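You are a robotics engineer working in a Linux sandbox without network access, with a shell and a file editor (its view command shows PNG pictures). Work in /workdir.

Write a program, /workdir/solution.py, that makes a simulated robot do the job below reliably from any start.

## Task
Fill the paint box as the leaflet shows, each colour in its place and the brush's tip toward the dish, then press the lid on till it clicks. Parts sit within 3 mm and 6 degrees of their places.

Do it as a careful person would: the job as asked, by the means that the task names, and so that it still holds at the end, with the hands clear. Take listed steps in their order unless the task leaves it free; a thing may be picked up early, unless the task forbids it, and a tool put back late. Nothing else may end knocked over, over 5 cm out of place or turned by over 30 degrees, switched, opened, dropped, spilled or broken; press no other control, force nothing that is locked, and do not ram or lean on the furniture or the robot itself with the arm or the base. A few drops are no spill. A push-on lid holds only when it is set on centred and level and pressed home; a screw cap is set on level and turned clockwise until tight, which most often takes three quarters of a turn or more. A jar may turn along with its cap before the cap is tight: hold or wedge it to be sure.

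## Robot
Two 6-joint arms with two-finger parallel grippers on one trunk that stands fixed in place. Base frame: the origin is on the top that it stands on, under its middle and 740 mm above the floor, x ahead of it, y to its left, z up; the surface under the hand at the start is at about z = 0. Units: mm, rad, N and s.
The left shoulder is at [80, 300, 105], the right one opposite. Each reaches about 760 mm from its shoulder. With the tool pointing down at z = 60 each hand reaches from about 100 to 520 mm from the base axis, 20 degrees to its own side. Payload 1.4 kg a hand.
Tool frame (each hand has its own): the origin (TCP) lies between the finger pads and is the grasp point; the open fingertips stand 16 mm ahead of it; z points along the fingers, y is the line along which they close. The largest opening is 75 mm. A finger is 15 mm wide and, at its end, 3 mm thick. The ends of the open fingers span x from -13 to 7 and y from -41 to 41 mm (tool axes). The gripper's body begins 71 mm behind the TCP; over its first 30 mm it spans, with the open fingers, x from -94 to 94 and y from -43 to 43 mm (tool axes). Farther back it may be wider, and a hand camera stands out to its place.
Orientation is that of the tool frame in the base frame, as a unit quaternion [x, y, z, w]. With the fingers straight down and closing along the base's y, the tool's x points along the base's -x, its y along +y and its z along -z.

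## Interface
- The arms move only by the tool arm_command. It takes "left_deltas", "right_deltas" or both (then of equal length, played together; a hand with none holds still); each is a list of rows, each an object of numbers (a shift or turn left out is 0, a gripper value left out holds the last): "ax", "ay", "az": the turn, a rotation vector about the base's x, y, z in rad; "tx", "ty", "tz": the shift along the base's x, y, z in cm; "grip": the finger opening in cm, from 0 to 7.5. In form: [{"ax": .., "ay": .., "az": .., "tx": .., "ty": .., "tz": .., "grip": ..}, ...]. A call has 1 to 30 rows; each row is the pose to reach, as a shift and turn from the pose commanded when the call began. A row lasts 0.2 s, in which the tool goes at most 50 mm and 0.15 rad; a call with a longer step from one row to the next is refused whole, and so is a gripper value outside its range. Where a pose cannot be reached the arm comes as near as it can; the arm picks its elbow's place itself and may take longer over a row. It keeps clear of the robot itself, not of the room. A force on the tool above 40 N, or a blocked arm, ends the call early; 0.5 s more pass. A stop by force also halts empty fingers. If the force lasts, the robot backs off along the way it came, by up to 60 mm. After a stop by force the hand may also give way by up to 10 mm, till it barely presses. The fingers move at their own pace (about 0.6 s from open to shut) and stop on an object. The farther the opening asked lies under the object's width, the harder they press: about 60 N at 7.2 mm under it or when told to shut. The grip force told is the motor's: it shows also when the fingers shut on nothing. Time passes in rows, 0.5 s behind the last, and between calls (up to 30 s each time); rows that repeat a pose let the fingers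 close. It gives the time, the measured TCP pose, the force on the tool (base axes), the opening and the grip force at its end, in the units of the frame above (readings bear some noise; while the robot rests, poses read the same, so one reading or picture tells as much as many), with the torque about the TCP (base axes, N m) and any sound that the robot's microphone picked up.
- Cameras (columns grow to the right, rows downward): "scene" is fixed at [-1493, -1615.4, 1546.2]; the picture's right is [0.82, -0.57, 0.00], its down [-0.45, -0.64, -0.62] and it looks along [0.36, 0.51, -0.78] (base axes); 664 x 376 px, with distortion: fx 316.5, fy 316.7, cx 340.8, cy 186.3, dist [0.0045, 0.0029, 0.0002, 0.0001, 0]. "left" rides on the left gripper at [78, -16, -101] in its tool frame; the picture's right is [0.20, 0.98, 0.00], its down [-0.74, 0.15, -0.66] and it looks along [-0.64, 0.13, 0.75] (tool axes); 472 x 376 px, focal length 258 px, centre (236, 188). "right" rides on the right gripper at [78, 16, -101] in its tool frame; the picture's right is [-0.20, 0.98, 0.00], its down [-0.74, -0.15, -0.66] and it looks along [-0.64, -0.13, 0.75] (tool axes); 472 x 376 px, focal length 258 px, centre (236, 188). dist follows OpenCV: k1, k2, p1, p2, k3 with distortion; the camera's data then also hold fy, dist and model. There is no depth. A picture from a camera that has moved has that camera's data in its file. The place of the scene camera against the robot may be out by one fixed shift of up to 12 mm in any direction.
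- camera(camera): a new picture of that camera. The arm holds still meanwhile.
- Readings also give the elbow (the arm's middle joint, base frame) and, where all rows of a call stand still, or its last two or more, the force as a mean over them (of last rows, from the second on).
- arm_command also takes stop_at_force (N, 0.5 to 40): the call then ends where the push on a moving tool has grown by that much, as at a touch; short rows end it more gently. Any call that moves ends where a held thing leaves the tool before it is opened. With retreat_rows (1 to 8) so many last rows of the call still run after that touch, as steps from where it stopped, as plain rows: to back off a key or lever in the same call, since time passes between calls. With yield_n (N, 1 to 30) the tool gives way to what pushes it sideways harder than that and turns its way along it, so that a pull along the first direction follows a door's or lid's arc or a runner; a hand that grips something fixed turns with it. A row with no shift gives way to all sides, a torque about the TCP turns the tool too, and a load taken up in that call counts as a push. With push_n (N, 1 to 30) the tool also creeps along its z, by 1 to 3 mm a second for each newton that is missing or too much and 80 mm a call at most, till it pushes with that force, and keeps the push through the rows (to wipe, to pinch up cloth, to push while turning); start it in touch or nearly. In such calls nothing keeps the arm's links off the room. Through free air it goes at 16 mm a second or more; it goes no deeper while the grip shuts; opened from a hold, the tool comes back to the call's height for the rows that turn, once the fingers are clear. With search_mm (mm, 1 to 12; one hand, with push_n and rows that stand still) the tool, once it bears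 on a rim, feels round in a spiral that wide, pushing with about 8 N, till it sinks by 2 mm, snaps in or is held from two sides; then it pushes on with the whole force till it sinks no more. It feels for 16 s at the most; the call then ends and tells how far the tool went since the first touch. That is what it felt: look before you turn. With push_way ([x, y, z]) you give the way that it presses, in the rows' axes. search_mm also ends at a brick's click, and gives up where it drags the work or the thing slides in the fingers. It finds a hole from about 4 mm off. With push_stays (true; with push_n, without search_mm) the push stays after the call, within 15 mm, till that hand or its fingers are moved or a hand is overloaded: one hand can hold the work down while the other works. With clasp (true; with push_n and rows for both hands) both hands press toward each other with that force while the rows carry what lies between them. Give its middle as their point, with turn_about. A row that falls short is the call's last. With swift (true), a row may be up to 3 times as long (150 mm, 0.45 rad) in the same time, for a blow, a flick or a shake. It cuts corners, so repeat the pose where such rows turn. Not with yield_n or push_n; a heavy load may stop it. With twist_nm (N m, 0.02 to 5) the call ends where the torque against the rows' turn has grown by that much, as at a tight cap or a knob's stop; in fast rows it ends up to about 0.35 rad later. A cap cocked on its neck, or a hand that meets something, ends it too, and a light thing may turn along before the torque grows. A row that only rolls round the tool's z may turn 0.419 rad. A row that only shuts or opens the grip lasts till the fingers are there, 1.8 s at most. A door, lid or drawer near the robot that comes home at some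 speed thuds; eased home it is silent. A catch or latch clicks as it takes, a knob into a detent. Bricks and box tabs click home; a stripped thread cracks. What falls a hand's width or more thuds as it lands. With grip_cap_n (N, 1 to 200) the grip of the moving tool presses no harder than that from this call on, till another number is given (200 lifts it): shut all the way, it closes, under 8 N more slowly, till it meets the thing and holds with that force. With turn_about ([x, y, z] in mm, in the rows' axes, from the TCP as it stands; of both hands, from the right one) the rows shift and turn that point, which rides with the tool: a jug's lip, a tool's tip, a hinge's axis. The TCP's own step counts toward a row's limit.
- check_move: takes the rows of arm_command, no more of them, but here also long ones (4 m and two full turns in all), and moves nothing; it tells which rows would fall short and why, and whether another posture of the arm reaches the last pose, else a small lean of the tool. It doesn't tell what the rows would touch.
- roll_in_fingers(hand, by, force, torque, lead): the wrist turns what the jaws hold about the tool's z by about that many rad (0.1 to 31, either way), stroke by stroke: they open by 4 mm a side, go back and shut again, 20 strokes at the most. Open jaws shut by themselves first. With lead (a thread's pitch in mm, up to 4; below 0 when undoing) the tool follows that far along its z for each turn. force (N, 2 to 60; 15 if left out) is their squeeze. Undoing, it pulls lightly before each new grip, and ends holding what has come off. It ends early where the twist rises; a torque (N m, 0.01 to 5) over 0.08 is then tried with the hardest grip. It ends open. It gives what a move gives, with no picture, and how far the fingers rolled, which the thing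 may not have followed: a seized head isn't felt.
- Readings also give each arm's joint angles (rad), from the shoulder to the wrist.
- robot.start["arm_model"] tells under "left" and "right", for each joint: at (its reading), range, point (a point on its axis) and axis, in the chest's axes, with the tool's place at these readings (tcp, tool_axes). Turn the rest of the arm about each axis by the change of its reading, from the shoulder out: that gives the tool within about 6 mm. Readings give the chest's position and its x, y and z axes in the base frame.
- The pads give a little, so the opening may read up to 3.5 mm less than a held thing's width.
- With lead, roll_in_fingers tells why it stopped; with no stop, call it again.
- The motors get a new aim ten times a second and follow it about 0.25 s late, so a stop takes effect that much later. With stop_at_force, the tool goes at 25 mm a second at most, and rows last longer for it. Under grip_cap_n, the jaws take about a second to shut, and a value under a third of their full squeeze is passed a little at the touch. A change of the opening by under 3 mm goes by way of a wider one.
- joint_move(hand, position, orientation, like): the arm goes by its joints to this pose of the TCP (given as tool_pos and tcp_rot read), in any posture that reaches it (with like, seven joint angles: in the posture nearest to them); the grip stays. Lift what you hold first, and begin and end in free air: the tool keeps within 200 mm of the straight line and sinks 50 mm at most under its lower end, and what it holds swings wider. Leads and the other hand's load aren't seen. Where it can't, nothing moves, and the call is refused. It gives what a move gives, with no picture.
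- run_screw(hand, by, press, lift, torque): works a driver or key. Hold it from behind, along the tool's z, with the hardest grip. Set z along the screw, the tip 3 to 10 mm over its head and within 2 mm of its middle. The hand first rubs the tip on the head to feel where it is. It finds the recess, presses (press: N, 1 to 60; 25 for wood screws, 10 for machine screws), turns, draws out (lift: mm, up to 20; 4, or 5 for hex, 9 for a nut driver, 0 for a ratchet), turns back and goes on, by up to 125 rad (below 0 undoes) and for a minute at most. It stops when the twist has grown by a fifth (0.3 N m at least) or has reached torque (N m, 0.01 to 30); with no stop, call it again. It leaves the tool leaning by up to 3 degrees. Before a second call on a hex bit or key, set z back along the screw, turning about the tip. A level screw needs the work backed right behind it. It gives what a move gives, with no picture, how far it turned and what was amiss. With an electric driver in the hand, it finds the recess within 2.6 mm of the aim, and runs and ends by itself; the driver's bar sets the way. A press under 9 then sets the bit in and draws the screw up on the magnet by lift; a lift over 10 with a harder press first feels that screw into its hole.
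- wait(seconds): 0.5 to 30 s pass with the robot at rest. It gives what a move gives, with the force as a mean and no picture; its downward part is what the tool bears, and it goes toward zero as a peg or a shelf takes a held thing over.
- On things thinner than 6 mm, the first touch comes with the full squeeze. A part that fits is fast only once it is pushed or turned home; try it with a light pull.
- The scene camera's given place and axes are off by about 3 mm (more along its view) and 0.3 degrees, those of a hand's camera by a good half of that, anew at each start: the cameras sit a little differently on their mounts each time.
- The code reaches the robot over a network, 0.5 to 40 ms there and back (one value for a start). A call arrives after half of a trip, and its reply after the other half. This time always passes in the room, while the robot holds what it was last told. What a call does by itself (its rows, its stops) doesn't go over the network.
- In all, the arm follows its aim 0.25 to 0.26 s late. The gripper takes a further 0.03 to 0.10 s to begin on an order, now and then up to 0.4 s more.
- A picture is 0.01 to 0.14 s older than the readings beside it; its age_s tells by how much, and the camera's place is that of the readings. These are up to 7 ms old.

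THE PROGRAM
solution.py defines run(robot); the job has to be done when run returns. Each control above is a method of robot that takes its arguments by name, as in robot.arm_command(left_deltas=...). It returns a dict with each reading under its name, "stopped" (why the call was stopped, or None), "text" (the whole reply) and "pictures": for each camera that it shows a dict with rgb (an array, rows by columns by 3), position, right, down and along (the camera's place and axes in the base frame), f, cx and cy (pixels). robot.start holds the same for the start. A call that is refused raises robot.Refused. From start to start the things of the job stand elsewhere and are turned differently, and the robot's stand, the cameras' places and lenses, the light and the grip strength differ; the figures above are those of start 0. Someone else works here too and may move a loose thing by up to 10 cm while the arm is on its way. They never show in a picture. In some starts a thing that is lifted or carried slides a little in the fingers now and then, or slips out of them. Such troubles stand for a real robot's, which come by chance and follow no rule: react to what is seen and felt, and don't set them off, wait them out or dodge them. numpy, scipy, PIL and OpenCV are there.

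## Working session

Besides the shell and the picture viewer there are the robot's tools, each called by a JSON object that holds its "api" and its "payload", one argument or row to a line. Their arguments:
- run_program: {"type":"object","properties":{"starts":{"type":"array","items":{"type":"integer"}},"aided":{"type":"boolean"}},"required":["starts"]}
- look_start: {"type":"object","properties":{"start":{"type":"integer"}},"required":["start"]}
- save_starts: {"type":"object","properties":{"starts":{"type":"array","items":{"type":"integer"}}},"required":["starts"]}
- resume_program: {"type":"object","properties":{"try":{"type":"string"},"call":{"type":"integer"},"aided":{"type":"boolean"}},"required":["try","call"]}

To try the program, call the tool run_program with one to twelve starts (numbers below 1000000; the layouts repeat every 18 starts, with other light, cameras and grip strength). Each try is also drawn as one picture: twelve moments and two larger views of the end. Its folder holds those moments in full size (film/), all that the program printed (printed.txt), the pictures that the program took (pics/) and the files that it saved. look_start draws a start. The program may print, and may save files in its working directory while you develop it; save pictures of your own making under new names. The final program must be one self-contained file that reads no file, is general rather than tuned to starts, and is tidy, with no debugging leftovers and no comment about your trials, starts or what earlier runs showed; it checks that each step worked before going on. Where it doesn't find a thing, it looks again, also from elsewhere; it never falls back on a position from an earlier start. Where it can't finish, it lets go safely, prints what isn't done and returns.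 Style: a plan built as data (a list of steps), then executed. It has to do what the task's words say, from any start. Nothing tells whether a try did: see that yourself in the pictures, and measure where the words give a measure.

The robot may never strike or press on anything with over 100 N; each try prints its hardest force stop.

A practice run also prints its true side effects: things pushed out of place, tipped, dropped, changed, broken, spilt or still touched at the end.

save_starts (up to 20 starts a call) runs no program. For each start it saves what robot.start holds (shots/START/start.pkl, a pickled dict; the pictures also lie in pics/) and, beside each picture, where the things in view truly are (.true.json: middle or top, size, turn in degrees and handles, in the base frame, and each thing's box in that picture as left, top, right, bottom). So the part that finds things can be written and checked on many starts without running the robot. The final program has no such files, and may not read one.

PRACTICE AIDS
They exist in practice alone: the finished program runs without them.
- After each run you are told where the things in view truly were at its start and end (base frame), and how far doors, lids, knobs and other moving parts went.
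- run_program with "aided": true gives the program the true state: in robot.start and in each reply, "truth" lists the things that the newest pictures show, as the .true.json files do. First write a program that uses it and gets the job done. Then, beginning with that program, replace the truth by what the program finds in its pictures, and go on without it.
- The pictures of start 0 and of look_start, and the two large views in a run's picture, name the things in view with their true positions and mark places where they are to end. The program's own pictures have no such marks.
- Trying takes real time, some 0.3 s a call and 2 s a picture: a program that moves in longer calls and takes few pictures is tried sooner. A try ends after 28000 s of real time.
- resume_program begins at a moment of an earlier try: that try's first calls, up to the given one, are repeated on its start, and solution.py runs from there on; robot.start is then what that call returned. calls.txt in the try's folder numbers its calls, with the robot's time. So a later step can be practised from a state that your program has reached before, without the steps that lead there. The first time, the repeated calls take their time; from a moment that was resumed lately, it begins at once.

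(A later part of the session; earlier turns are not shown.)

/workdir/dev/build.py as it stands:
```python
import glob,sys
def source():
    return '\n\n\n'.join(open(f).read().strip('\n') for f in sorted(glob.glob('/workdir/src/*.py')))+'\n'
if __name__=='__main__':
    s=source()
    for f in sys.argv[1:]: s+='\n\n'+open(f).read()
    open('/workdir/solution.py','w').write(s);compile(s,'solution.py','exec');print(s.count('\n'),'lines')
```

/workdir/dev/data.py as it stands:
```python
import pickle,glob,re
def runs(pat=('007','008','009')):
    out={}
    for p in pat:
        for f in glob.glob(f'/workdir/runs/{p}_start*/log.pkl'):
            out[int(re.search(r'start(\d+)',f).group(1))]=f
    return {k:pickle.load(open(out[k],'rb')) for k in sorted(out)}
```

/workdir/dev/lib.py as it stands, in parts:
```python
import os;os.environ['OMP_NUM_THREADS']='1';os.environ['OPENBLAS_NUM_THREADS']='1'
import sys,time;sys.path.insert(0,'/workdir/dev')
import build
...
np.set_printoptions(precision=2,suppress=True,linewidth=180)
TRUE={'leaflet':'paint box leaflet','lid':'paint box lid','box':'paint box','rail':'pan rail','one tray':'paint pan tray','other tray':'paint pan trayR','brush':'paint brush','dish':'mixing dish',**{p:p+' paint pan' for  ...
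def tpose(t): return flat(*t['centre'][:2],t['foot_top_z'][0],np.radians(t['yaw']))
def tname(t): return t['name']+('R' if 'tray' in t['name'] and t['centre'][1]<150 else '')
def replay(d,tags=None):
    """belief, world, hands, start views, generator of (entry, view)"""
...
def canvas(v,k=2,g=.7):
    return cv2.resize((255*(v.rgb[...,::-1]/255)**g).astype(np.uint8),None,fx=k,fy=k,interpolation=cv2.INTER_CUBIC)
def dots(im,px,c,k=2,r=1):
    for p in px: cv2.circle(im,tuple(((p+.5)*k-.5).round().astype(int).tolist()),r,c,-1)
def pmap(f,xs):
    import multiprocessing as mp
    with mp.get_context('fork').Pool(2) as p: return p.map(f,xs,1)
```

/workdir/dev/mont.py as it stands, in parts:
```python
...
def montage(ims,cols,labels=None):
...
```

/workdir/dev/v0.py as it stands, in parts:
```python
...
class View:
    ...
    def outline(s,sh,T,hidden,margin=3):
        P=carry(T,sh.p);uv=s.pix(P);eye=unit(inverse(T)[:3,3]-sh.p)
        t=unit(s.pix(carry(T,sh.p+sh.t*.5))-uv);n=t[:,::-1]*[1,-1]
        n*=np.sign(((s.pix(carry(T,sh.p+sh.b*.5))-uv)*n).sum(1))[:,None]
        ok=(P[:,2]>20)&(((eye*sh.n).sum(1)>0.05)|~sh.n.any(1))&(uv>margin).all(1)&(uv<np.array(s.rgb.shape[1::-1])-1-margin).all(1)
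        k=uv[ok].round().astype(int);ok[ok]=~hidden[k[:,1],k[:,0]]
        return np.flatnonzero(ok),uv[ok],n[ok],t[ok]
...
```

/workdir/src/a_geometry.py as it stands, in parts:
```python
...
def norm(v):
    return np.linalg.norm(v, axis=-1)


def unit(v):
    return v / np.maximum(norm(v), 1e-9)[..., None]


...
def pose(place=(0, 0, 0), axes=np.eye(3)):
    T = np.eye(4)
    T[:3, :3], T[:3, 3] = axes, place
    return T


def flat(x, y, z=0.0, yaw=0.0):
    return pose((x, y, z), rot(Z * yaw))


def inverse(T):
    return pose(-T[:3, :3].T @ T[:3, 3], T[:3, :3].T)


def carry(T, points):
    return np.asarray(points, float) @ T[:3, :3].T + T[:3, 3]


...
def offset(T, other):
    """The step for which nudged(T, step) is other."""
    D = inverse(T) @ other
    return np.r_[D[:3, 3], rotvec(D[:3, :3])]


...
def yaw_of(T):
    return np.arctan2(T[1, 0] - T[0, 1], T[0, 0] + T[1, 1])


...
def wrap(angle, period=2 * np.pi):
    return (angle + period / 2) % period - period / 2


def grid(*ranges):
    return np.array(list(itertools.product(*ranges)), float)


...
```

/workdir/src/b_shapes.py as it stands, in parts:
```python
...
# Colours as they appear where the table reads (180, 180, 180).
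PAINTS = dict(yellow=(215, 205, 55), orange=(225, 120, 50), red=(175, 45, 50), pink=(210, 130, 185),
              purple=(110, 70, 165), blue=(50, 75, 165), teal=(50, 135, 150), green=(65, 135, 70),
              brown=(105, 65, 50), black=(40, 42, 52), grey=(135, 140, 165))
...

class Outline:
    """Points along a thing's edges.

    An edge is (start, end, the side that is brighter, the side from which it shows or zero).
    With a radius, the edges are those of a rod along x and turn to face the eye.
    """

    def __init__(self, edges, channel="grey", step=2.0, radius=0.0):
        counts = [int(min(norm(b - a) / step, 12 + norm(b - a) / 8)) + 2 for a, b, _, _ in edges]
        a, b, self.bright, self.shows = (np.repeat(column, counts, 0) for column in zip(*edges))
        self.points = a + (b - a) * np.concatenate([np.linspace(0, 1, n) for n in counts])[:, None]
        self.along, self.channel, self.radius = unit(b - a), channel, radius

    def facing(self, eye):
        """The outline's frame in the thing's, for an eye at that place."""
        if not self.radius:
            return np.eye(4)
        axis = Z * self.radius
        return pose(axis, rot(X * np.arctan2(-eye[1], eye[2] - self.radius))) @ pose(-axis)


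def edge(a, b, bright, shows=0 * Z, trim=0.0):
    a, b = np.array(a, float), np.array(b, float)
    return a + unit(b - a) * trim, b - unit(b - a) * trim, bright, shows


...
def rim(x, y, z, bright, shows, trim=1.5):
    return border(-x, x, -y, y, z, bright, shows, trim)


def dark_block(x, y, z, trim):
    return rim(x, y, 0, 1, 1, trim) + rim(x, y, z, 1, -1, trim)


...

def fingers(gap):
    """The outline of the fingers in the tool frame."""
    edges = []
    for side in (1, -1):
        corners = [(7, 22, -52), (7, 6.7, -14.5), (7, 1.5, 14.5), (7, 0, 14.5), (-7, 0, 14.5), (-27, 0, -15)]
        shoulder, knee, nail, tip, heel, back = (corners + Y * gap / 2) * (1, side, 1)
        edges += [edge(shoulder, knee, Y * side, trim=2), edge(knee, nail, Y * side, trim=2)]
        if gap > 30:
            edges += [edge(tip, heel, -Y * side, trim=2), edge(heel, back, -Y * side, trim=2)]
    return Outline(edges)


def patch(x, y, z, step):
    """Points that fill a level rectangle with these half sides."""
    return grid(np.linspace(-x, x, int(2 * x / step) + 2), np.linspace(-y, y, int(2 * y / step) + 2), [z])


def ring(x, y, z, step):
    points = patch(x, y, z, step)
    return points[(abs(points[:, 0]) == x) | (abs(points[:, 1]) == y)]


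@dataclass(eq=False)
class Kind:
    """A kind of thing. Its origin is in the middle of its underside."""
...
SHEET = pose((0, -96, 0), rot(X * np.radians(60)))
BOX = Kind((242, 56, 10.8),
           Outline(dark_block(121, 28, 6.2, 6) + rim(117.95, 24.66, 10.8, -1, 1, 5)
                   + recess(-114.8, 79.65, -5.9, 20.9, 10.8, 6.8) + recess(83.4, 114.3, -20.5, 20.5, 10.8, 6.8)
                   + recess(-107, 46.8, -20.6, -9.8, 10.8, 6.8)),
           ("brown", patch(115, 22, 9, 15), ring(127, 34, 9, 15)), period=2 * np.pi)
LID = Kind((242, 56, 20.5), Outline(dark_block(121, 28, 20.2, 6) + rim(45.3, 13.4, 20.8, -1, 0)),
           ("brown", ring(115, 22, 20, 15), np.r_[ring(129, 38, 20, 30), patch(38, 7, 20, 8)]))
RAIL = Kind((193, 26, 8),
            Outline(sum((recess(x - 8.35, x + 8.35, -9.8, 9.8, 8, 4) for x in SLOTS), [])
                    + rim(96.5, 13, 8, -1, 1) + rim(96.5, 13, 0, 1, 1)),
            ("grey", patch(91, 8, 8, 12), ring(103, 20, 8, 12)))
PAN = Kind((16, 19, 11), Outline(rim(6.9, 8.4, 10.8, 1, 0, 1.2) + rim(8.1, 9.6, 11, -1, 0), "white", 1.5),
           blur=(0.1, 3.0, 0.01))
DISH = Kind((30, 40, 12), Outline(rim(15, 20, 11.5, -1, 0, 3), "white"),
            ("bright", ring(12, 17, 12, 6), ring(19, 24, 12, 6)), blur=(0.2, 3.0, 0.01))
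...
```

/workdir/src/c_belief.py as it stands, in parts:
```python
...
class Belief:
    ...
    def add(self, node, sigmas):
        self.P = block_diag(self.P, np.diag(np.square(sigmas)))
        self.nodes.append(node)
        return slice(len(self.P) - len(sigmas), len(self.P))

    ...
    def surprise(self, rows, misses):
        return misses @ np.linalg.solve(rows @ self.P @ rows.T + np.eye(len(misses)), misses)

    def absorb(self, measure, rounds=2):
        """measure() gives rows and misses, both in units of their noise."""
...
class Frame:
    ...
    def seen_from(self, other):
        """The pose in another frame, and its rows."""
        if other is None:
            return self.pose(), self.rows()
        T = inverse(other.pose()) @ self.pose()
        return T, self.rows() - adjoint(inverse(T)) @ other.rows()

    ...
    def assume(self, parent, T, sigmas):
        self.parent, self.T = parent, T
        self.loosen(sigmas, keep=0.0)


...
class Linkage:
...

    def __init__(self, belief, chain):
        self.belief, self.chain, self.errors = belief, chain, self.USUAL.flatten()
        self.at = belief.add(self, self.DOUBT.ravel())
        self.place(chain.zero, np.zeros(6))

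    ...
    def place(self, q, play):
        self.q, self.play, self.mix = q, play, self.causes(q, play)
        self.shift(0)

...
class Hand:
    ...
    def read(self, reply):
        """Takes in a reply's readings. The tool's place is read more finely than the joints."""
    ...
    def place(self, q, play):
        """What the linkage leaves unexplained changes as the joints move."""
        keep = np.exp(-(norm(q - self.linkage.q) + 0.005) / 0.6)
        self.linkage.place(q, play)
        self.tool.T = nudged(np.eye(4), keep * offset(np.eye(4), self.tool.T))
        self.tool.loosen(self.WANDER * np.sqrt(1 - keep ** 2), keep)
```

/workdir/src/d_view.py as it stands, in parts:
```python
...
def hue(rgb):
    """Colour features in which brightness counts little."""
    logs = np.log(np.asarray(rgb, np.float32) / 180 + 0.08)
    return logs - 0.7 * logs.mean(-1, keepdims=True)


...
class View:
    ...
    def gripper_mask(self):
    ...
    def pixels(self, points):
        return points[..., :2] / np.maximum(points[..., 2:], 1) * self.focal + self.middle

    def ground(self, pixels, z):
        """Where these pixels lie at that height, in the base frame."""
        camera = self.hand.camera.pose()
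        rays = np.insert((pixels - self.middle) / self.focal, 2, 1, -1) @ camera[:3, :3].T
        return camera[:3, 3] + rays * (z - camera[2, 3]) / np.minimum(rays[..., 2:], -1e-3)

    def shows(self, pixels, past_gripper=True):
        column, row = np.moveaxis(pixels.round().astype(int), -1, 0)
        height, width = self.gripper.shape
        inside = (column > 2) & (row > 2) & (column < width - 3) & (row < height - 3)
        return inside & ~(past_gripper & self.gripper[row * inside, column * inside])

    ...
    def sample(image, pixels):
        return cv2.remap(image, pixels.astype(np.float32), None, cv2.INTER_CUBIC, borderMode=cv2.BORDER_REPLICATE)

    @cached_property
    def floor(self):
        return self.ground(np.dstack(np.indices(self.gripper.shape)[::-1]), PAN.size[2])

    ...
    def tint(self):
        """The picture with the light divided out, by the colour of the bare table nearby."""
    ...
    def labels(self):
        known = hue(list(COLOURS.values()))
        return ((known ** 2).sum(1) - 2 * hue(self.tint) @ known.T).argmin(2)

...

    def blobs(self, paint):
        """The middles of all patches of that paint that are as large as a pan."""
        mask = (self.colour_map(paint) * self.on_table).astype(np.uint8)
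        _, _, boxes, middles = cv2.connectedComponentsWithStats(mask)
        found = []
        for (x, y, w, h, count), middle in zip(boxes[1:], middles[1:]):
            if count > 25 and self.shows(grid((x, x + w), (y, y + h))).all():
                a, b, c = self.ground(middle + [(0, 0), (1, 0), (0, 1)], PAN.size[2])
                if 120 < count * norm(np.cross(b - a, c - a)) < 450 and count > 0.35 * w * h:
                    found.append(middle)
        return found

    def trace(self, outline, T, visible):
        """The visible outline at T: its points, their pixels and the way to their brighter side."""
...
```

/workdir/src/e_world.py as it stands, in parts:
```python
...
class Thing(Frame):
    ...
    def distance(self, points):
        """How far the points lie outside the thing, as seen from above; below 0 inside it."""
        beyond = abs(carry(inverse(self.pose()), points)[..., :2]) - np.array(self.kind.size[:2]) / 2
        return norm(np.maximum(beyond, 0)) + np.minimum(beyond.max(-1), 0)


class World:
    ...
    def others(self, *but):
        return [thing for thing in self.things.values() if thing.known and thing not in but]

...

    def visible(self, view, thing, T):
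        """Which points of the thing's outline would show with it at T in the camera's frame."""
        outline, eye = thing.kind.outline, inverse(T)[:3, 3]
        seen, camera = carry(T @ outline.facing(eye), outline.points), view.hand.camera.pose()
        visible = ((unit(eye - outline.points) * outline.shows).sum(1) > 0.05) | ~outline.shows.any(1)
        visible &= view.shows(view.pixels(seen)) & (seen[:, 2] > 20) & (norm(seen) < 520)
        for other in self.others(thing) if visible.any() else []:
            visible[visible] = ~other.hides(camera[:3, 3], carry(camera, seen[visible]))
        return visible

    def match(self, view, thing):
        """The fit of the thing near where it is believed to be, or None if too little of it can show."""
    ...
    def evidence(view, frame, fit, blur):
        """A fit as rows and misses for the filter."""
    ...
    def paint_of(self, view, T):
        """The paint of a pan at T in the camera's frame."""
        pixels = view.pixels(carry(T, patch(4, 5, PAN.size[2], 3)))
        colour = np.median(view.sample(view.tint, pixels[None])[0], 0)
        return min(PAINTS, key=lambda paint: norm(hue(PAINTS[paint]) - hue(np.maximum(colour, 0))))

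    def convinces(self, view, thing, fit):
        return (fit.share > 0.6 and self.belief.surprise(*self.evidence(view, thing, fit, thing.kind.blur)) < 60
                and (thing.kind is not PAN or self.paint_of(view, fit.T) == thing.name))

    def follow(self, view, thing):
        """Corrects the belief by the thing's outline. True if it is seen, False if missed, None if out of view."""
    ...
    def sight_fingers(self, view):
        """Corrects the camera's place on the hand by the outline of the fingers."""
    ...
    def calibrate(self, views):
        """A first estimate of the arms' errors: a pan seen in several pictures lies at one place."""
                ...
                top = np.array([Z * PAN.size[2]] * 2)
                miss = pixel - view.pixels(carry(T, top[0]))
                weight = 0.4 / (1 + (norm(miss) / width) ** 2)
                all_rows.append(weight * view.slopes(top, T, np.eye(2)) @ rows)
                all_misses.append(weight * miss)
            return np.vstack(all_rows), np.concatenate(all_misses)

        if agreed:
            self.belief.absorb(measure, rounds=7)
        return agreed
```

```bash
cd /workdir && cat > dev/truthrun.py <<'E'
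# replays logs with the things laid at their true places; collects fits
import sys;sys.path.insert(0,'/workdir/dev')
from lib import *
import lib
D=runs();LAY=pickle.load(open('/workdir/dev/lay.pkl','rb'))
def truthrun(s):
    d=D[s];B,W,H,S,G=replay(d);G=list(G)
    for v in S: W.sight_fingers(v)
    for e,v in G: v.gripper=v.gripper_mask()
    ag=W.calibrate([v for e,v in G if e['tag']=='over'])
    B.P*=2
    cur={};out=[];W.paint_of=lambda v,T:W.cur
    def put(t):
        for n,k in TRUE.items():
            if k==tname(t) and (n not in cur or norm(cur[n]-np.array(t['centre']))>3):
                cur[n]=np.array(t['centre']);W.things[n].assume(None,tpose(t),(.3,.3,.1,.002,.002,.006));W.things[n].known=True
    for t in LAY[s%18].values(): put(t)
    for rnd in (0,1):
      for k,(e,v) in enumerate(G):
        for t in e['truth']: put(t)
        v.hand.place(*v.joints);F={}
        for n,t in W.things.items():
            W.cur=n
            if t.known and t.kind in(BOX,LID,RAIL,PAN): W.follow(v,t)
        if not rnd: continue
        for n,t in W.things.items():
            if t.known: F[n]=(t.seen_from(v.hand.camera)[0],W.match(v,t) if n!='leaflet' else None)
        out.append(dict(k=k,tag=e['tag'],cam=v.hand.camera.pose(),mount=v.hand.camera.T,F=F,wander=offset(np.eye(4),v.hand.tool.T)))
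    return out,{s:H[s].linkage.errors for s in H}
if __name__=='__main__':
    t0=time.time();R=dict(zip(D,pmap(truthrun,list(D))));print(time.time()-t0)
    pickle.dump(R,open('/workdir/dev/truthrun.pkl','wb'))
    for side in('left','right'):
        E=np.array([r[1][side] for r in R.values()]).reshape(-1,4,6)*1e3;print(side);print(np.c_[E.mean(0),E.std(0)].round(1))
    for names in(['box'],['lid'],['rail'],['brush'],['dish'],['one tray','other tray'],list(PAINTS)):
        for far in(0,1):
            L=[(f.share,*offset(T,f.T)) for r in R.values() for o in r[0] for n,(T,f) in o['F'].items() if n in names and f and (norm(T[:3,3])>260)==far]
            L=np.array(L);print(names[0],far,len(L),np.percentile(L[:,0],[3,10,25,50,90]),np.median(L[:,1:4],0),np.percentile(abs(L[:,1:4]),80,0))
    print(np.std([o['wander'] for r in R.values() for o in r[0]],0)*[1,1,1,1e3,1e3,1e3])
E
python3 dev/truthrun.py
```

```text
63.149365186691284
left
[[ 0.3  5.6  0.8  7.1  9.6 18.7 13.4 18.  25.2 28.8 27.4 57.2]
 [-5.2 -3.3  1.3 -0.   0.7  1.8 12.1 15.6  4.2 12.9  7.   4.4]
 [-2.5 -0.2 -0.7 -1.9 -2.  -2.3  0.5  0.9  1.1  1.1  0.9  1.6]
 [ 0.   1.3 -3.2 -0.5 -4.6  0.   0.   9.2 12.3 15.6  9.4  0. ]]
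right
[[  1.4   4.2  17.6  -2.8   8.  -14.   10.7  26.6  20.9  41.7  17.6  42. ]
 [ -0.2   7.9   4.9  -2.7   2.2   1.5  16.1  22.9  12.2  23.6   8.3   7.6]
 [ -2.6  -0.1  -1.6  -1.2  -1.9  -1.5   1.2   2.    1.4   1.3   1.1   1.7]
 [  0.   -5.1 -13.5  -3.5  -7.2   0.    0.   10.5  14.   16.4  11.1   0. ]]
box 0 202 [0.79 0.84 0.9  0.95 1.  ] [ 0.05  0.03 -0.19] [0.18 0.17 0.37]
box 1 271 [0.74 0.81 0.89 0.95 1.  ] [ 0.01  0.01 -0.29] [0.28 0.18 0.47]
lid 0 79 [0.89 0.96 0.99 1.   1.  ] [ 0.03  0.06 -0.17] [0.15 0.24 0.3 ]
lid 1 370 [0.85 0.94 1.   1.   1.  ] [-0.    0.03 -0.07] [0.15 0.15 0.24]
rail 0 156 [0.89 0.91 0.94 0.97 1.  ] [-0.02 -0.04  0.06] [0.12 0.14 0.23]
rail 1 318 [0.72 0.83 0.9  0.96 1.  ] [ 0.01 -0.    0.01] [0.16 0.12 0.26]
brush 0 69 [0.39 0.49 0.57 0.65 0.9 ] [ 0.25 -0.31  0.21] [3.4  1.19 1.53]
brush 1 218 [0.38 0.57 0.66 0.75 0.91] [ 0.19 -0.06 -0.05] [2.06 0.89 0.9 ]
dish 0 44 [0.56 0.82 0.95 1.   1.  ] [ 0.12  0.05 -0.46] [0.91 0.75 0.91]
dish 1 198 [0.98 1.   1.   1.   1.  ] [ 0.08 -0.13 -0.25] [0.65 0.73 0.59]
one tray 0 114 [0.74 0.8  0.88 0.94 1.  ] [-0.1  -0.09 -0.65] [1.85 1.68 1.26]
one tray 1 409 [0.8  0.89 0.96 1.   1.  ] [ 0.49  0.56 -0.44] [1.89 1.92 1.63]
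yellow 0 564 [0.51 0.98 1.   1.   1.  ] [ 0.02 -0.01  0.05] [0.21 0.17 0.41]
yellow 1 1611 [0.79 0.93 0.99 1.   1.  ] [0.   0.   0.06] [0.15 0.15 0.2 ]
[1.02 0.93 0.71 5.   4.83 4.76]
```

```bash
cd /workdir && cat > /tmp/t.py <<'E'
import sys;sys.path.insert(0,'/workdir/dev')
from lib import *
D=runs();R=pickle.load(open('/workdir/dev/truthrun.pkl','rb'))
def rect(v,img,T,xs,ys,z):
    g=np.stack(list(np.meshgrid(xs,ys))+[np.full((len(ys),len(xs)),z)],-1);p=v.pixels(carry(T,g));m=v.shows(p)
    return np.dstack([v.sample(img,p),m*0+1.])*m[...,None]
def one(s):
    B,W,H,S,G=replay(D[s]);C={};A={}
    for (e,v),o in zip(G,R[s][0]):
        v.hand.camera.T=o['mount'];v.gripper=v.gripper_mask();v.hand.tool.T=inverse(v.hand.linkage.T)@o['cam']@inverse(o['mount'])
        for n,(T,f) in o['F'].items():
            if n=='leaflet' and e['tag']=='over' and s in(8,9,14): A['leaf']=A.get('leaf',0)+rect(v,v.tint,T@SHEET,np.arange(-250,250,1.),np.arange(330,-30,-1.),0)
            if not f or e['tag']=='leaf': continue
            k=W.things[n].kind
            if n=='brush' and f.share>.5 and norm(T[:3,3])<260:
                A['brush']=A.get('brush',0)+rect(v,v.tint,f.T@k.outline.facing(inverse(f.T)[:3,3]),np.arange(-90,90,.2),np.arange(-15,15,.2),4.5)
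            if n=='brush' and norm(T[:3,3])<360:
                A['brush0']=A.get('brush0',0)+rect(v,v.tint,T@k.outline.facing(inverse(T)[:3,3]),np.arange(-90,90,.2),np.arange(-15,15,.2),4.5)
            if n=='dish' and f.share>.8: kk='dish%d'%(norm(T[:3,3])>260);A[kk]=A.get(kk,0)+rect(v,v.tint,f.T,np.arange(-30,30,.2),np.arange(-30,30,.2),11.5)
            if f.share<.85 and n!='brush': continue
            P=patch(4,5,11,3) if k is PAN else k.marks[1]-(Z*6 if n=='brush' else 0)
            px=v.pixels(carry(f.T,P));m=v.shows(px)
            if m.mean()>.7:
                c=v.sample(v.tint,px[m][None])[0];C.setdefault(n,[]).extend([np.r_[np.median(c,0),s]] if k is PAN else np.c_[c,c[:,0]*0+s][::5])
    return C,A
O=pmap(one,list(D));C={};A={}
for c,a in O:
    for n in c: C.setdefault(n,[]).extend(c[n])
    for n in a: A[n]=A.get(n,0)+a[n]
pickle.dump(C,open('/tmp/col.pkl','wb'))
K=hue(list(COLOURS.values()));from collections import Counter
for n,c in C.items():
    c=np.maximum(np.array(c)[:,:3],0);l=Counter(np.array(list(COLOURS))[norm(hue(c)[:,None]-K).argmin(1)].tolist())
    print(n,np.median(c,0).round(),np.percentile(c.mean(1),[2,98]).round(),l.most_common(4))
im=np.zeros((700,1500,3),np.uint8)
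for n,(x,y) in dict(leaf=(0,0),brush=(520,0),brush0=(520,160),dish0=(520,340),dish1=(840,340)).items():
    a=A[n];a=np.clip(a[...,2::-1]/(a[...,3:]+1e-6),0,255).astype(np.uint8);im[y:y+a.shape[0],x:x+a.shape[1]]=a
cv2.imwrite('/tmp/a.png',im)
E
python3 /tmp/t.py
```

```text
other tray [173. 154. 125.] [ 75. 186.] [('pine', 678), ('brown', 51), ('shade', 18), ('table', 15)]
orange [200. 119.  60.] [104. 147.] [('orange', 164), ('pine', 18), ('brown', 5)]
pink [207. 143. 188.] [145. 200.] [('pink', 190)]
green [ 75. 131.  79.] [ 81. 117.] [('green', 177), ('shade', 3)]
brown [102.  72.  56.] [64. 99.] [('brown', 182), ('shade', 14)]
dish [215. 219. 235.] [200. 257.] [('table', 933), ('grey', 2)]
rail [110. 117. 136.] [ 14. 200.] [('grey', 1290), ('black', 544), ('shade', 337), ('table', 35)]
purple [104.  75. 161.] [ 94. 132.] [('purple', 208)]
box [100.  75.  61.] [ 21. 100.] [('brown', 2004), ('shade', 216), ('black', 18), ('pine', 6)]
lid [105.  76.  60.] [ 61. 102.] [('brown', 1080), ('pine', 8), ('shade', 3)]
brush [146.  58.  60.] [ 67. 177.] [('red', 661), ('brown', 562), ('pink', 167), ('table', 18)]
red [169.  60.  62.] [ 84. 125.] [('red', 116), ('brown', 45), ('pink', 1)]
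blue [ 57.  86. 169.] [ 88. 125.] [('blue', 176), ('grey', 1)]
teal [ 54. 137. 155.] [ 98. 140.] [('teal', 171)]
black [47. 48. 53.] [39. 81.] [('black', 152), ('shade', 10)]
grey [135. 142. 158.] [105. 167.] [('grey', 125), ('shade', 17), ('table', 4)]
one tray [174. 154. 128.] [103. 194.] [('pine', 200), ('shade', 3), ('table', 2), ('brown', 2)]
yellow [212. 189.  65.] [139. 182.] [('yellow', 120), ('pine', 7)]
```

View /tmp/a.png

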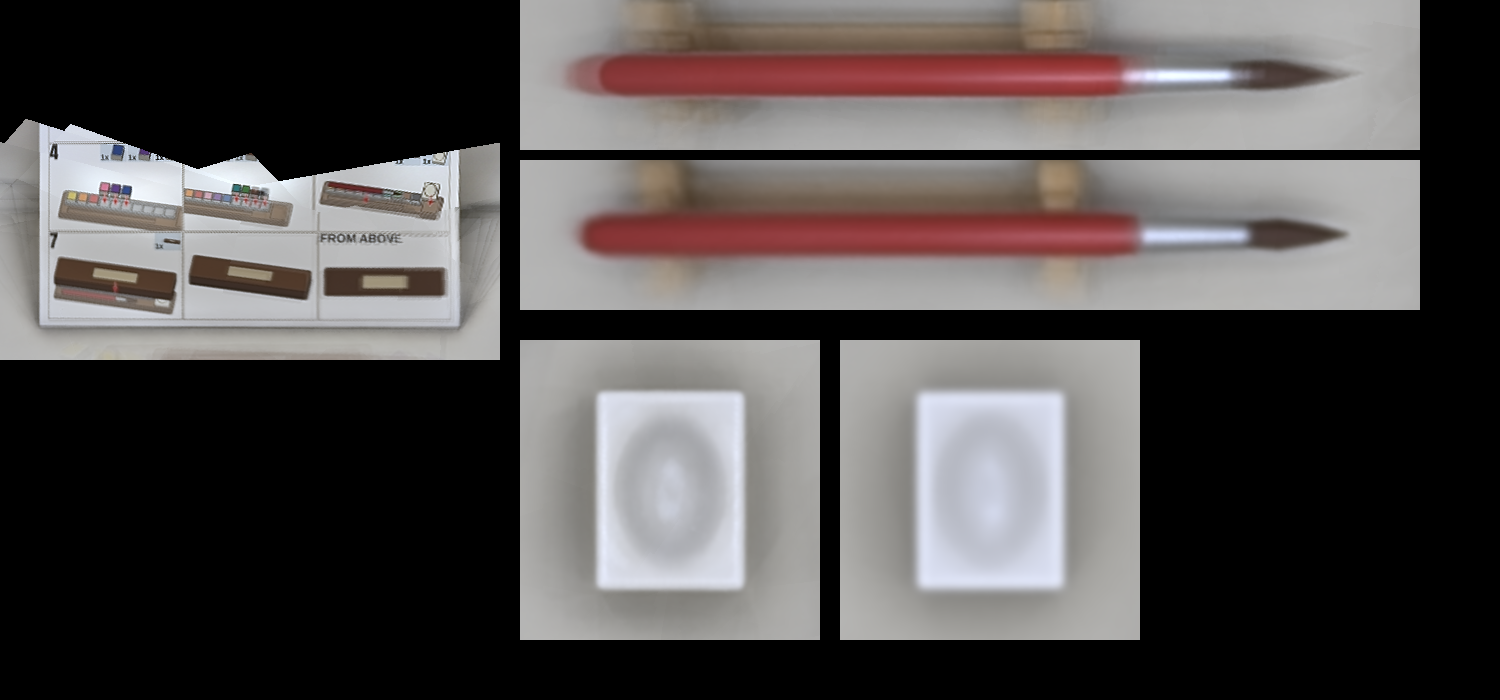

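```bash
cd /workdir && cat > /tmp/t.py <<'E'
import sys;sys.path.insert(0,'/workdir/dev')
from lib import *
C=pickle.load(open('/tmp/col.pkl','rb'))
im=np.full((600,1300,3),255,np.uint8)
for n,c in C.items():
    c=np.array(c);L=np.log(np.maximum(c[:,:3],0)/180+.08);a=L[:,0]-L[:,1];b=L[:,2]-L[:,1];l=L.mean(1)
    col=PAINTS.get(n,dict(brush=(255,0,0),box=(160,130,0),lid=(160,130,0),rail=(150,200,255),dish=(0,255,0)).get(n,(220,200,170)))[::-1]
    for x,y,z in zip(a,b,l):
        r=2 if n in PAINTS else 0
        cv2.circle(im,(int(300+x*220),int(330-y*200)),r,col,-1);cv2.circle(im,(int(950+x*220),int(100-z*250)),r,col,-1)
    if n in('red','brown','yellow'): print(n,{int(s):(round(float(a[c[:,3]==s].min()),2),round(float(a[c[:,3]==s].max()),2)) for s in np.unique(c[:,3])})
cv2.imwrite('/tmp/a.png',im)
E
python3 /tmp/t.py
```

```text
brown {0: (0.23, 0.34), 1: (0.28, 0.35), 2: (0.19, 0.32), 3: (0.25, 0.34), 4: (0.22, 0.3), 5: (0.21, 0.34), 7: (0.28, 0.34), 8: (0.29, 0.36), 9: (0.28, 0.32), 10: (0.19, 0.28), 11: (0.28, 0.32), 12: (0.27, 0.32), 13: (0.18, 0.32), 14: (0.28, 0.28), 15: (0.25, 0.35), 16: (0.21, 0.26), 17: (0.19, 0.31), 18: (0.23, 0.34), 19: (0.27, 0.32)}
red {0: (0.79, 1.0), 1: (0.67, 0.99), 2: (0.6, 0.77), 3: (0.79, 1.0), 4: (0.61, 0.96), 5: (0.6, 1.0), 7: (0.73, 1.01), 8: (0.83, 0.98), 9: (0.69, 0.87), 10: (0.84, 0.96), 11: (0.74, 0.95), 12: (0.74, 0.96), 13: (0.68, 1.0), 14: (0.64, 0.98), 15: (0.58, 0.96), 16: (0.7, 1.0), 17: (0.71, 0.98), 18: (0.62, 0.99), 19: (0.62, 0.97)}
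yellow {0: (0.14, 0.14), 2: (0.07, 0.12), 3: (0.02, 0.15), 4: (0.11, 0.16), 5: (0.09, 0.15), 7: (0.09, 0.15), 8: (0.1, 0.16), 9: (0.11, 0.15), 10: (0.06, 0.13), 11: (0.09, 0.15), 12: (0.1, 0.15), 13: (0.1, 0.12), 14: (0.08, 0.15), 15: (0.09, 0.15), 16: (0.04, 0.16), 17: (0.13, 0.15), 18: (0.15, 0.15), 19: (0.1, 0.1)}
```

View /tmp/a.png

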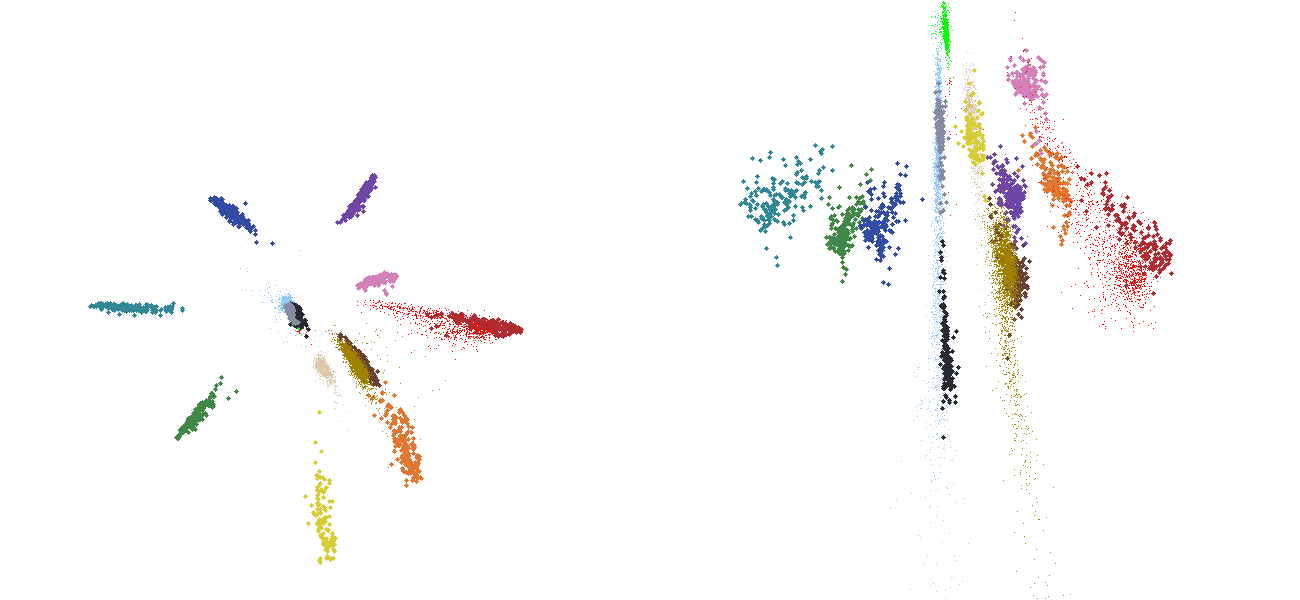

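```bash
cd /workdir && cat > dev/ed.py <<'E'
def sub(f,a,b,n=1):
    f='/workdir/src/'+f;s=open(f).read();assert s.count(a)>=1,(f,'missing',a[:60]);assert n!=1 or s.count(a)==1,(f,'many',a[:60]);open(f,'w').write(s.replace(a,b))
def cut(f,a,z,b):
    """replace from the start of a up to (not including) z; z=None: to the end"""
    f='/workdir/src/'+f;s=open(f).read();assert s.count(a)==1,(f,s.count(a),a[:60]);i=s.index(a);j=len(s) if z is None else s.index(z,i+1);open(f,'w').write(s[:i]+b+s[j:])
def app(f,b): open('/workdir/src/'+f,'a').write(b)
E
cat > /tmp/e.py <<'E'
import sys;sys.path.insert(0,'/workdir/dev')
from ed import *
cut('b_shapes.py','PAINTS = ','\n\nclass Outline','''PAINTS = dict(yellow=(205, 182, 55), orange=(195, 112, 52), red=(160, 50, 52), pink=(198, 133, 178),
              purple=(98, 68, 155), blue=(50, 79, 162), teal=(46, 129, 147), green=(68, 124, 72),
              brown=(94, 65, 50), black=(40, 41, 46), grey=(112, 119, 135))
COLOURS = dict(PAINTS, pine=(140, 121, 95), table=(150, 150, 150), shade=(100, 99, 98))
GLARES = (0, 16, 36)  # white that a glossy surface may add
''')
cut('b_shapes.py','DISH = Kind',None,'''DISH = Kind((30, 40, 12), Outline(rim(14.75, 19.7, 11.5, -1, 0, 3), "white"),
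            ("china", ring(12, 17, 12, 6), ring(19, 24, 12, 6)), blur=(0.2, 3.0, 0.01))
BRUSH = Kind((152, 9, 9),
             Outline([edge((a, r * side, 4.5), (b, s * side, 4.5), Y * side) for side in (1, -1) for a, r, b, s in
                      ((-72, 4.1, 30, 4.1), (56.5, 2.7, 62, 3.0), (64, 2.8, 73, 0.9))]
                     + [edge((x, -1.2, z), (x, 1.2, z), X * side) for x, z, side in
                        ((-77.3, 4.5, -1), (33.5, 7.5, 1), (55.3, 7, -1))] * 3, "white", radius=4.5),
             ("red", patch(51, 1, 13, 6) - 22 * X, ring(62, 11, 13, 8) - 22 * X), 2 * np.pi, (0.3, 2.0, 0.01))
TRAY = Kind((175, 135, 11), Outline(dark_block(87.5, 67.5, 9, 10), "white"),
            ("pine", ring(78, 58, 8, 15), ring(95, 75, 8, 15)), blur=(2.0, 6.0, 0.05))
LEAFLET = Kind((420, 193, 265),
               Outline(printed((-59, 75), (61, 62), (59, 31), (-61, 44), (-59, 75))
                       + printed((74, 62), (195, 62), (195, 34), (74, 34), (74, 62))
                       + printed((-196, 45), (-194, 73), (-73, 61), (-74, 32))),
               ("brown", carry(SHEET, grid([x + k for x in (-185, -105, -52, 28, 81, 165) for k in (0, 11, 22)], [52], [0])),
                carry(SHEET, np.r_[grid((-67, 67, 125, 145), [52], [0]), grid(range(-180, 60, 30), [84], [0]),
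                                   grid(range(-50, 190, 30), [18], [0])])),
               2 * np.pi, (3.0, 8.0, 0.05))
''')
sub('b_shapes.py','def fingers(gap):','''def printed(*corners):
    """The edges of a dark picture on the leaflet, clockwise."""
    corners = carry(SHEET, np.insert(corners, 2, 0, 1))
    return [edge(a, b, np.cross(SHEET[:3, 2], unit(b - a)), trim=5) for a, b in zip(corners, corners[1:])]


def fingers(gap):''')
sub('b_shapes.py','("grey", patch(91','("steel", patch(91')
cut('d_view.py','        known = hue(list','    def blobs','''        return nearest(self.tint, COLOURS)

    def colour_map(self, colour):
        """From 0 to 1: how far each pixel has that colour."""
        if colour == "china":
            return np.clip((self.tint[..., 2] - 150) / 70, 0, 1)
        if colour == "steel":
            return np.clip(self.tint[..., 2] / (self.tint[..., 0] + 1) * 10 - 10.7, 0, 1)
        return (self.labels == list(COLOURS).index(colour)).astype(np.float32)

''')
sub('d_view.py','@dataclass\nclass Fit','''def nearest(rgb, colours):
    """The index of the nearest of these colours."""
    known = hue([np.add(colour, glare) for colour in colours.values() for glare in GLARES])
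    return ((known ** 2).sum(1) - 2 * hue(np.maximum(rgb, 0)) @ known.T).argmin(-1) // len(GLARES)


@dataclass
class Fit''')
cut('e_world.py','        colour = np.median','    def convinces','''        return list(PAINTS)[nearest(np.median(view.sample(view.tint, pixels[None])[0], 0), PAINTS)]

''')
cut('e_world.py','    def floor(','    def visible','''    def floor(self, thing, place):
        """The height of what the thing would lie on at that place."""
        under = [other for other in self.others(thing) if other.kind in (TRAY, LID, BOX, RAIL) and other.distance(place) < 0]
        tops = [4.0 if other.kind is TRAY else other.pose()[2, 3] + other.kind.size[2] for other in under]
        return max(tops, default=0.0) if thing.kind not in (TRAY, LEAFLET) else 0.0

    def lay(self, thing, x, y, yaw):
        """Takes the thing to lie loose at about that place. The brush may lie on its rest."""
        z, doubt = (7.0, 4.0) if thing.kind is BRUSH else (self.floor(thing, (x, y, 0)), 0.15)
        thing.assume(None, flat(x, y, z, yaw), (3, 3, doubt, 0.002, 0.002, min(0.02 + 3 / thing.kind.size[0], 0.1)))

''')
sub('e_world.py','''            self.belief.absorb(measure, rounds=7)
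        return agreed
''','''            self.belief.absorb(measure, rounds=7)
            self.belief.P *= 2

    def pan_places(self, pan, views):
        """Places (x, y, yaw) at which a patch of the pan's paint has a pan's outline."""
        places, doubt = [], np.diag([3, 3, 3, 0.01, 0.01, 0.3]) ** 2
        for view in views:
            view.hand.place(*view.joints)
            for pixel in view.blobs(pan.name):
                z = self.floor(pan, view.ground(pixel, PAN.size[2]))
                x, y, _ = view.ground(pixel, z + PAN.size[2])
                camera, fits = view.hand.camera.pose(), []
                for yaw in np.arange(6) * np.pi / 6:
                    T = inverse(camera) @ flat(x, y, z, yaw)
                    visible = self.visible(view, pan, T)
                    if visible.sum() >= 24:
                        fits.append(view.fit(PAN.outline, T, visible, T, doubt, (2.5, 2, 1.5)))
                best = max(fits, key=lambda fit: fit.share, default=None)
                if best and best.share > 0.7:
                    places.append((best.share, *(camera @ best.T)[:2, 3], yaw_of(camera @ best.T)))
        distinct = []
        for _, *place in sorted(places, reverse=True):
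            if all(norm(np.subtract(place, other)[:2]) > 8 or abs(wrap(place[2] - other[2], np.pi)) > 0.4 for other in distinct):
                distinct.append(place)
        return distinct

    def mark_places(self, thing, views, cell=3.0):
        """Places (x, y, yaw) at which the pictures, laid flat, have the colours of the thing's marks."""
        colour, having, lacking = thing.kind.marks
        points = np.r_[having, lacking]
        weights = np.r_[np.ones(len(having)) / len(having), -np.ones(len(lacking)) / len(lacking)]
        cells = np.dstack(np.meshgrid(*(np.arange(*ends, cell) for ends in AREA.T), 0, indexing="ij"))
        maps = {}
        for z in set(points[:, 2]):
            total, count = 0, 1e-3
            for view in views:
                view.hand.place(*view.joints)
                seen = carry(inverse(view.hand.camera.pose()), cells + Z * z)
                pixels = view.pixels(seen)
                weight = view.shows(pixels) * (300 / np.maximum(norm(seen), 300)) ** 6
                total, count = total + weight * (2 * view.sample(view.colour_map(colour), pixels) - 1), count + weight
            maps[z] = (total / count).astype(np.float32)
        half = int(norm(points[:, :2]).max() / cell) + 1
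        yaws = np.arange(0, np.pi if thing.kind is BOX else thing.kind.period, 2 / half)
        merits = np.zeros((len(yaws), *cells.shape[:2]), np.float32)
        for (i, yaw), z in itertools.product(enumerate(yaws), maps):
            stencil, level = np.zeros((2 * half + 1,) * 2, np.float32), points[:, 2] == z
            at = (carry(flat(0, 0, 0, yaw), points[level])[:, :2] / cell).round().astype(int) + half
            np.add.at(stencil, tuple(at.T), weights[level])
            merits[i] += cv2.filter2D(maps[z], -1, stencil, borderType=cv2.BORDER_CONSTANT)
        best, places = merits.max(0), []
        for other in self.others(thing):
            best[other.distance(cells) < 0] *= 0 if other.kind in (thing.kind, LEAFLET) else 0.7
        while best.max() > 0.35 and len(places) < (8 if thing.kind is DISH else 4):
            i, j = np.unravel_index(best.argmax(), best.shape)
            turns = (0, np.pi) if thing.kind is BOX else (0,)
            places += [(*cells[i, j, :2], yaws[merits[:, i, j].argmax()] + turn) for turn in turns]
            best[norm(cells - cells[i, j]) < 25] = 0
        return places

    def discover(self, thing, views):
        """Searches these pictures all over for the thing. If it is not in them, the belief stays."""
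        before = thing.parent, thing.T, self.belief.P.copy()
        places = self.pan_places(thing, views) if thing.kind is PAN else self.mark_places(thing, views)
        merits = []
        for place in places:
            self.lay(thing, *place)
            shares, counts = [0], [0]
            for view in views:
                view.hand.place(*view.joints)
                fit = self.match(view, thing)
                if fit and self.convinces(view, thing, fit):
                    shares.append(fit.share)
                    counts.append(fit.count / len(thing.kind.outline.points))
            clear = (np.greater(shares, 0.72) & np.greater(counts, 0.4)).any()
            merits.append(clear * np.subtract(shares, 0.6) @ counts / (3 if thing.T[2, 3] > 7.5 else 1))
        self.last = np.round(merits, 2)
        if max(merits, default=0) <= 0:
            thing.parent, thing.T, self.belief.P = before
            return False
        self.lay(thing, *places[np.argmax(merits)])
        thing.known = True
        for view in views:
            view.hand.place(*view.joints)
            self.follow(view, thing)
        return True
''')
cut('c_belief.py','    USUAL =','\n    def __init__(self, belief, chain)','''    USUAL = 1e-3 * np.array([[0] * 6, [0] * 6, [-2.5, -0.2, -0.8, -1.8, -2, -2], [0] * 6])
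    DOUBT = 1e-3 * np.array([[15, 20, 25, 30, 30, 55], [15] * 6, [0.8] * 6, [0, 15, 15, 15, 15, 0]])
''')
E
python3 /tmp/e.py; sed -i 's/ag=W.calibrate/W.calibrate/; /B.P\*=2/d' dev/truthrun.py
cat > dev/tsurvey.py <<'E'
import sys;sys.path.insert(0,'/workdir/dev')
from lib import *
D=runs();LAY=pickle.load(open('/workdir/dev/lay.pkl','rb'))
def one(s):
    d=D[s];t0=time.time();B,W,H,S,G=replay(d,['over']);out=[]
    for v in S: W.sight_fingers(v)
    G=list(G);V=[v for e,v in G];W.calibrate(V);T=dict(LAY[s%18]);T.update({tname(t):t for e,v in G for t in e['truth']})
    M={}
    for n,t in W.things.items(): W.discover(t,V);M[n]=W.last
    txt='';E=[]
    for n,t in W.things.items():
        if not t.known: txt+=f' MISS {n} {T[TRUE[n]]["centre"][:2]} {M[n]}';continue
        k=TRUE[n] if t.kind is not TRAY else 'paint pan tray'+'R'*int(t.T[1,3]<150)
        P=tpose(T[k]);e=norm(P[:3,3]-t.T[:3,3]);a=wrap(yaw_of(P)-yaw_of(t.T),t.kind.period);E.append(e)
        m=np.sort(M[n])[::-1]
        if e>20 or abs(a)>.12: txt+=f' BAD {n} {e:.0f} {a:.2f} {m}'
        elif m[0]<.15 or len(m)>1 and m[1]>.6*m[0]: txt+=f' weak {n} {m[:2]}'
    print(s,len(V),f'{time.time()-t0:.0f}s med {np.median(E):.1f}',txt,flush=True)
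pmap(one,[int(a) for a in sys.argv[1:]] or list(D))
E
python3 dev/tsurvey.py
```

```text
0 9 10s med 5.1  MISS leaflet [607.0, 33.0] [0. 0. 0. 0.] weak lid [0.9  0.83] weak rail [1.47 1.09] MISS other tray [200.0, -96.0] [0. 0. 0. 0.] MISS yellow [135.0, 308.0] []
2 16 14s med 6.2  MISS leaflet [634.0, 92.0] [0. 0. 0. 0.] weak lid [1.42 1.42] weak rail [1.45 1.07]
3 16 14s med 9.9  weak lid [1.65 1.08] weak rail [1.65 1.09] MISS other tray [249.0, -50.0] [0. 0. 0. 0.] MISS grey [276.0, 390.0] []
5 16 15s med 10.6  weak lid [1.32 1.23] weak rail [1.46 0.92]
4 16 17s med 7.7  weak lid [2.01 1.27] weak rail [1.85 1.28] MISS other tray [262.0, -166.0] [0. 0. 0. 0.]
7 16 14s med 6.7  MISS leaflet [622.0, 111.0] [0. 0. 0. 0.] weak lid [1.57 1.31] weak rail [1.94 1.41] BAD other tray 20 -0.00 [0.13 0.   0.   0.  ]
8 16 15s med 3.4  weak lid [1.45 1.27] weak rail [1.98 1.32] MISS other tray [259.0, -133.0] [0. 0. 0. 0.]
9 16 15s med 5.7  weak lid [1.49 1.18] weak rail [1.73 1.26]
10 16 16s med 9.7  weak lid [1.95 1.51] weak rail [2.16 1.52] MISS other tray [199.0, -150.0] [0. 0. 0. 0.] MISS brown [286.0, -279.0] [0.] BAD black 21 0.04 [1.36 0.3  0.   0.   0.  ]
11 16 15s med 10.1  MISS leaflet [650.0, 112.0] [0. 0. 0. 0.] weak lid [1.62 1.56] weak rail [1.93 1.42]
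12 16 14s med 12.5  weak lid [1.52 0.94] MISS other tray [249.0, 0.0] [0. 0. 0. 0.] BAD green 21 0.03 [2.62 2.56]
13 16 15s med 21.2  BAD leaflet 27 -0.03 [0.54 0.   0.   0.  ] BAD lid 21 -0.05 [1.47 1.29 0.   0.  ] weak rail [1.91 1.42] BAD other tray 28 -0.05 [0.51 0.   0.   0.  ] BAD brush 29 -0.06 [2.31 0.96 0.76 0.23] BAD yellow 34 -0.05 [1.13] BAD red 29 -0.05 [2.] BAD blue 28 -0.04 [1.99] BAD teal 33 -0.06 [2.19] BAD black 30 -0.05 [2.4 0. ] BAD grey 24 -0.04 [1.14] BAD dish 21 -0.04 [1.15 0.2  0.15 0.   0.   0.   0.   0.  ]
14 16 15s med 5.5  BAD leaflet 133 -0.01 [0.33 0.   0.   0.  ] weak lid [1.66 1.31] weak box [1.88 1.14] weak rail [2.27 1.59] weak one tray [0.59 0.52]
15 16 14s med 5.7  weak rail [1.25 0.91] MISS other tray [272.0, -26.0] [0. 0. 0. 0.]
16 16 14s med 15.3  weak lid [1.74 1.48] weak rail [2.31 1.77] MISS other tray [299.0, -200.0] [0. 0. 0. 0.]
17 16 14s med 13.7  MISS leaflet [637.0, 114.0] [0. 0. 0. 0.] weak lid [1.6  1.54] MISS other tray [294.0, -129.0] [0. 0. 0. 0.]
18 16 14s med 4.8  weak lid [1.35 1.2 ] weak rail [1.7  1.15] MISS other tray [200.0, -96.0] [0. 0. 0. 0.] MISS yellow [135.0, 308.0] []
19 16 14s med 6.1  MISS leaflet [643.0, 145.0] [0. 0. 0. 0.] weak lid [1.4  1.37] weak rail [1.74 1.15] MISS other tray [299.0, -100.0] [0. 0. 0. 0.]multiprocessing.pool.RemoteTraceback: 
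"""
Traceback (most recent call last):
  File "/workdir/dev/tsurvey.py", line 12, in one
    if not t.known: txt+=f' MISS {n} {T[TRUE[n]]["centre"][:2]} {M[n]}';continue
                                      ~^^^^^^^^^
KeyError: 'yellow paint pan'
"""

The above exception was the direct cause of the following exception:

Traceback (most recent call last):
  File "/workdir/dev/tsurvey.py", line 19, in <module>
    pmap(one,[int(a) for a in sys.argv[1:]] or list(D))
    ~~~~^^^^^^^^^^^^^^^^^^^^^^^^^^^^^^^^^^^^^^^^^^^^^^^
  File "/workdir/dev/lib.py", line 29, in pmap
    with mp.get_context('fork').Pool(2) as p: return p.map(f,xs,1)
                                                     ~~~~~^^^^^^^^
KeyError: 'yellow paint pan'
```

```bash
cd /workdir && cat >> dev/lib.py <<'E'
def overlay(W,v,k=1,names=None):
    im=canvas(v,k)
    for n,t in W.things.items():
        if t.known and (names is None or n in names):
            T=t.seen_from(v.hand.camera)[0];vis=W.visible(v,t,T)
            if vis.any(): dots(im,v.trace(t.kind.outline,T,vis)[1],(0,255,0),k,k//2)
    return im[::-1,::-1]
E
cat > /tmp/t.py <<'E'
import sys;sys.path.insert(0,'/workdir/dev')
from lib import *
D=runs(('009',));LAY=pickle.load(open('/workdir/dev/lay.pkl','rb'))
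s=17
d=D[s];B,W,H,S,G=replay(d,['over']);out=[]
for v in S: W.sight_fingers(v)
G=list(G);V=[v for e,v in G];W.calibrate(V)
for n,t in W.things.items():
    if not W.discover(t,V):
        P=W.mark_places(t,V);print(n,LAY[s][TRUE[n]]['centre'],np.round(P,2));W.lay(t,*P[0]);t.known=True
        for v in V:
            v.hand.place(*v.joints);f=W.match(v,t)
            if f: print(round(f.share,2),f.count,len(t.kind.outline.points),round(B.surprise(*W.evidence(v,t,f,t.kind.blur))))
ims=[]
for v in V: v.hand.place(*v.joints);ims.append(overlay(W,v))
cv2.imwrite('/tmp/a.png',montage(ims,4))
E
python3 /tmp/t.py
```

```text
leaflet [637.0, 114.0, 133.0] [[619.   107.     4.69]
 [619.   167.     4.75]
 [622.    32.     4.75]
 [625.   242.     4.69]]
1.0 44 203 0
1.0 28 203 0
0.78 63 203 2
0.56 82 203 3
0.88 43 203 0
0.66 146 203 1
1.0 29 203 5
0.65 172 203 2
other tray [294.0, -129.0, 6.0] [[292.   383.     1.56]
 [277.   410.     3.12]
 [304.   410.     0.  ]
 [292.   356.     1.51]]
0.91 76 244 1
0.91 35 244 0
1.0 29 244 2
0.97 63 244 1
0.97 36 244 1
0.99 94 244 1
```

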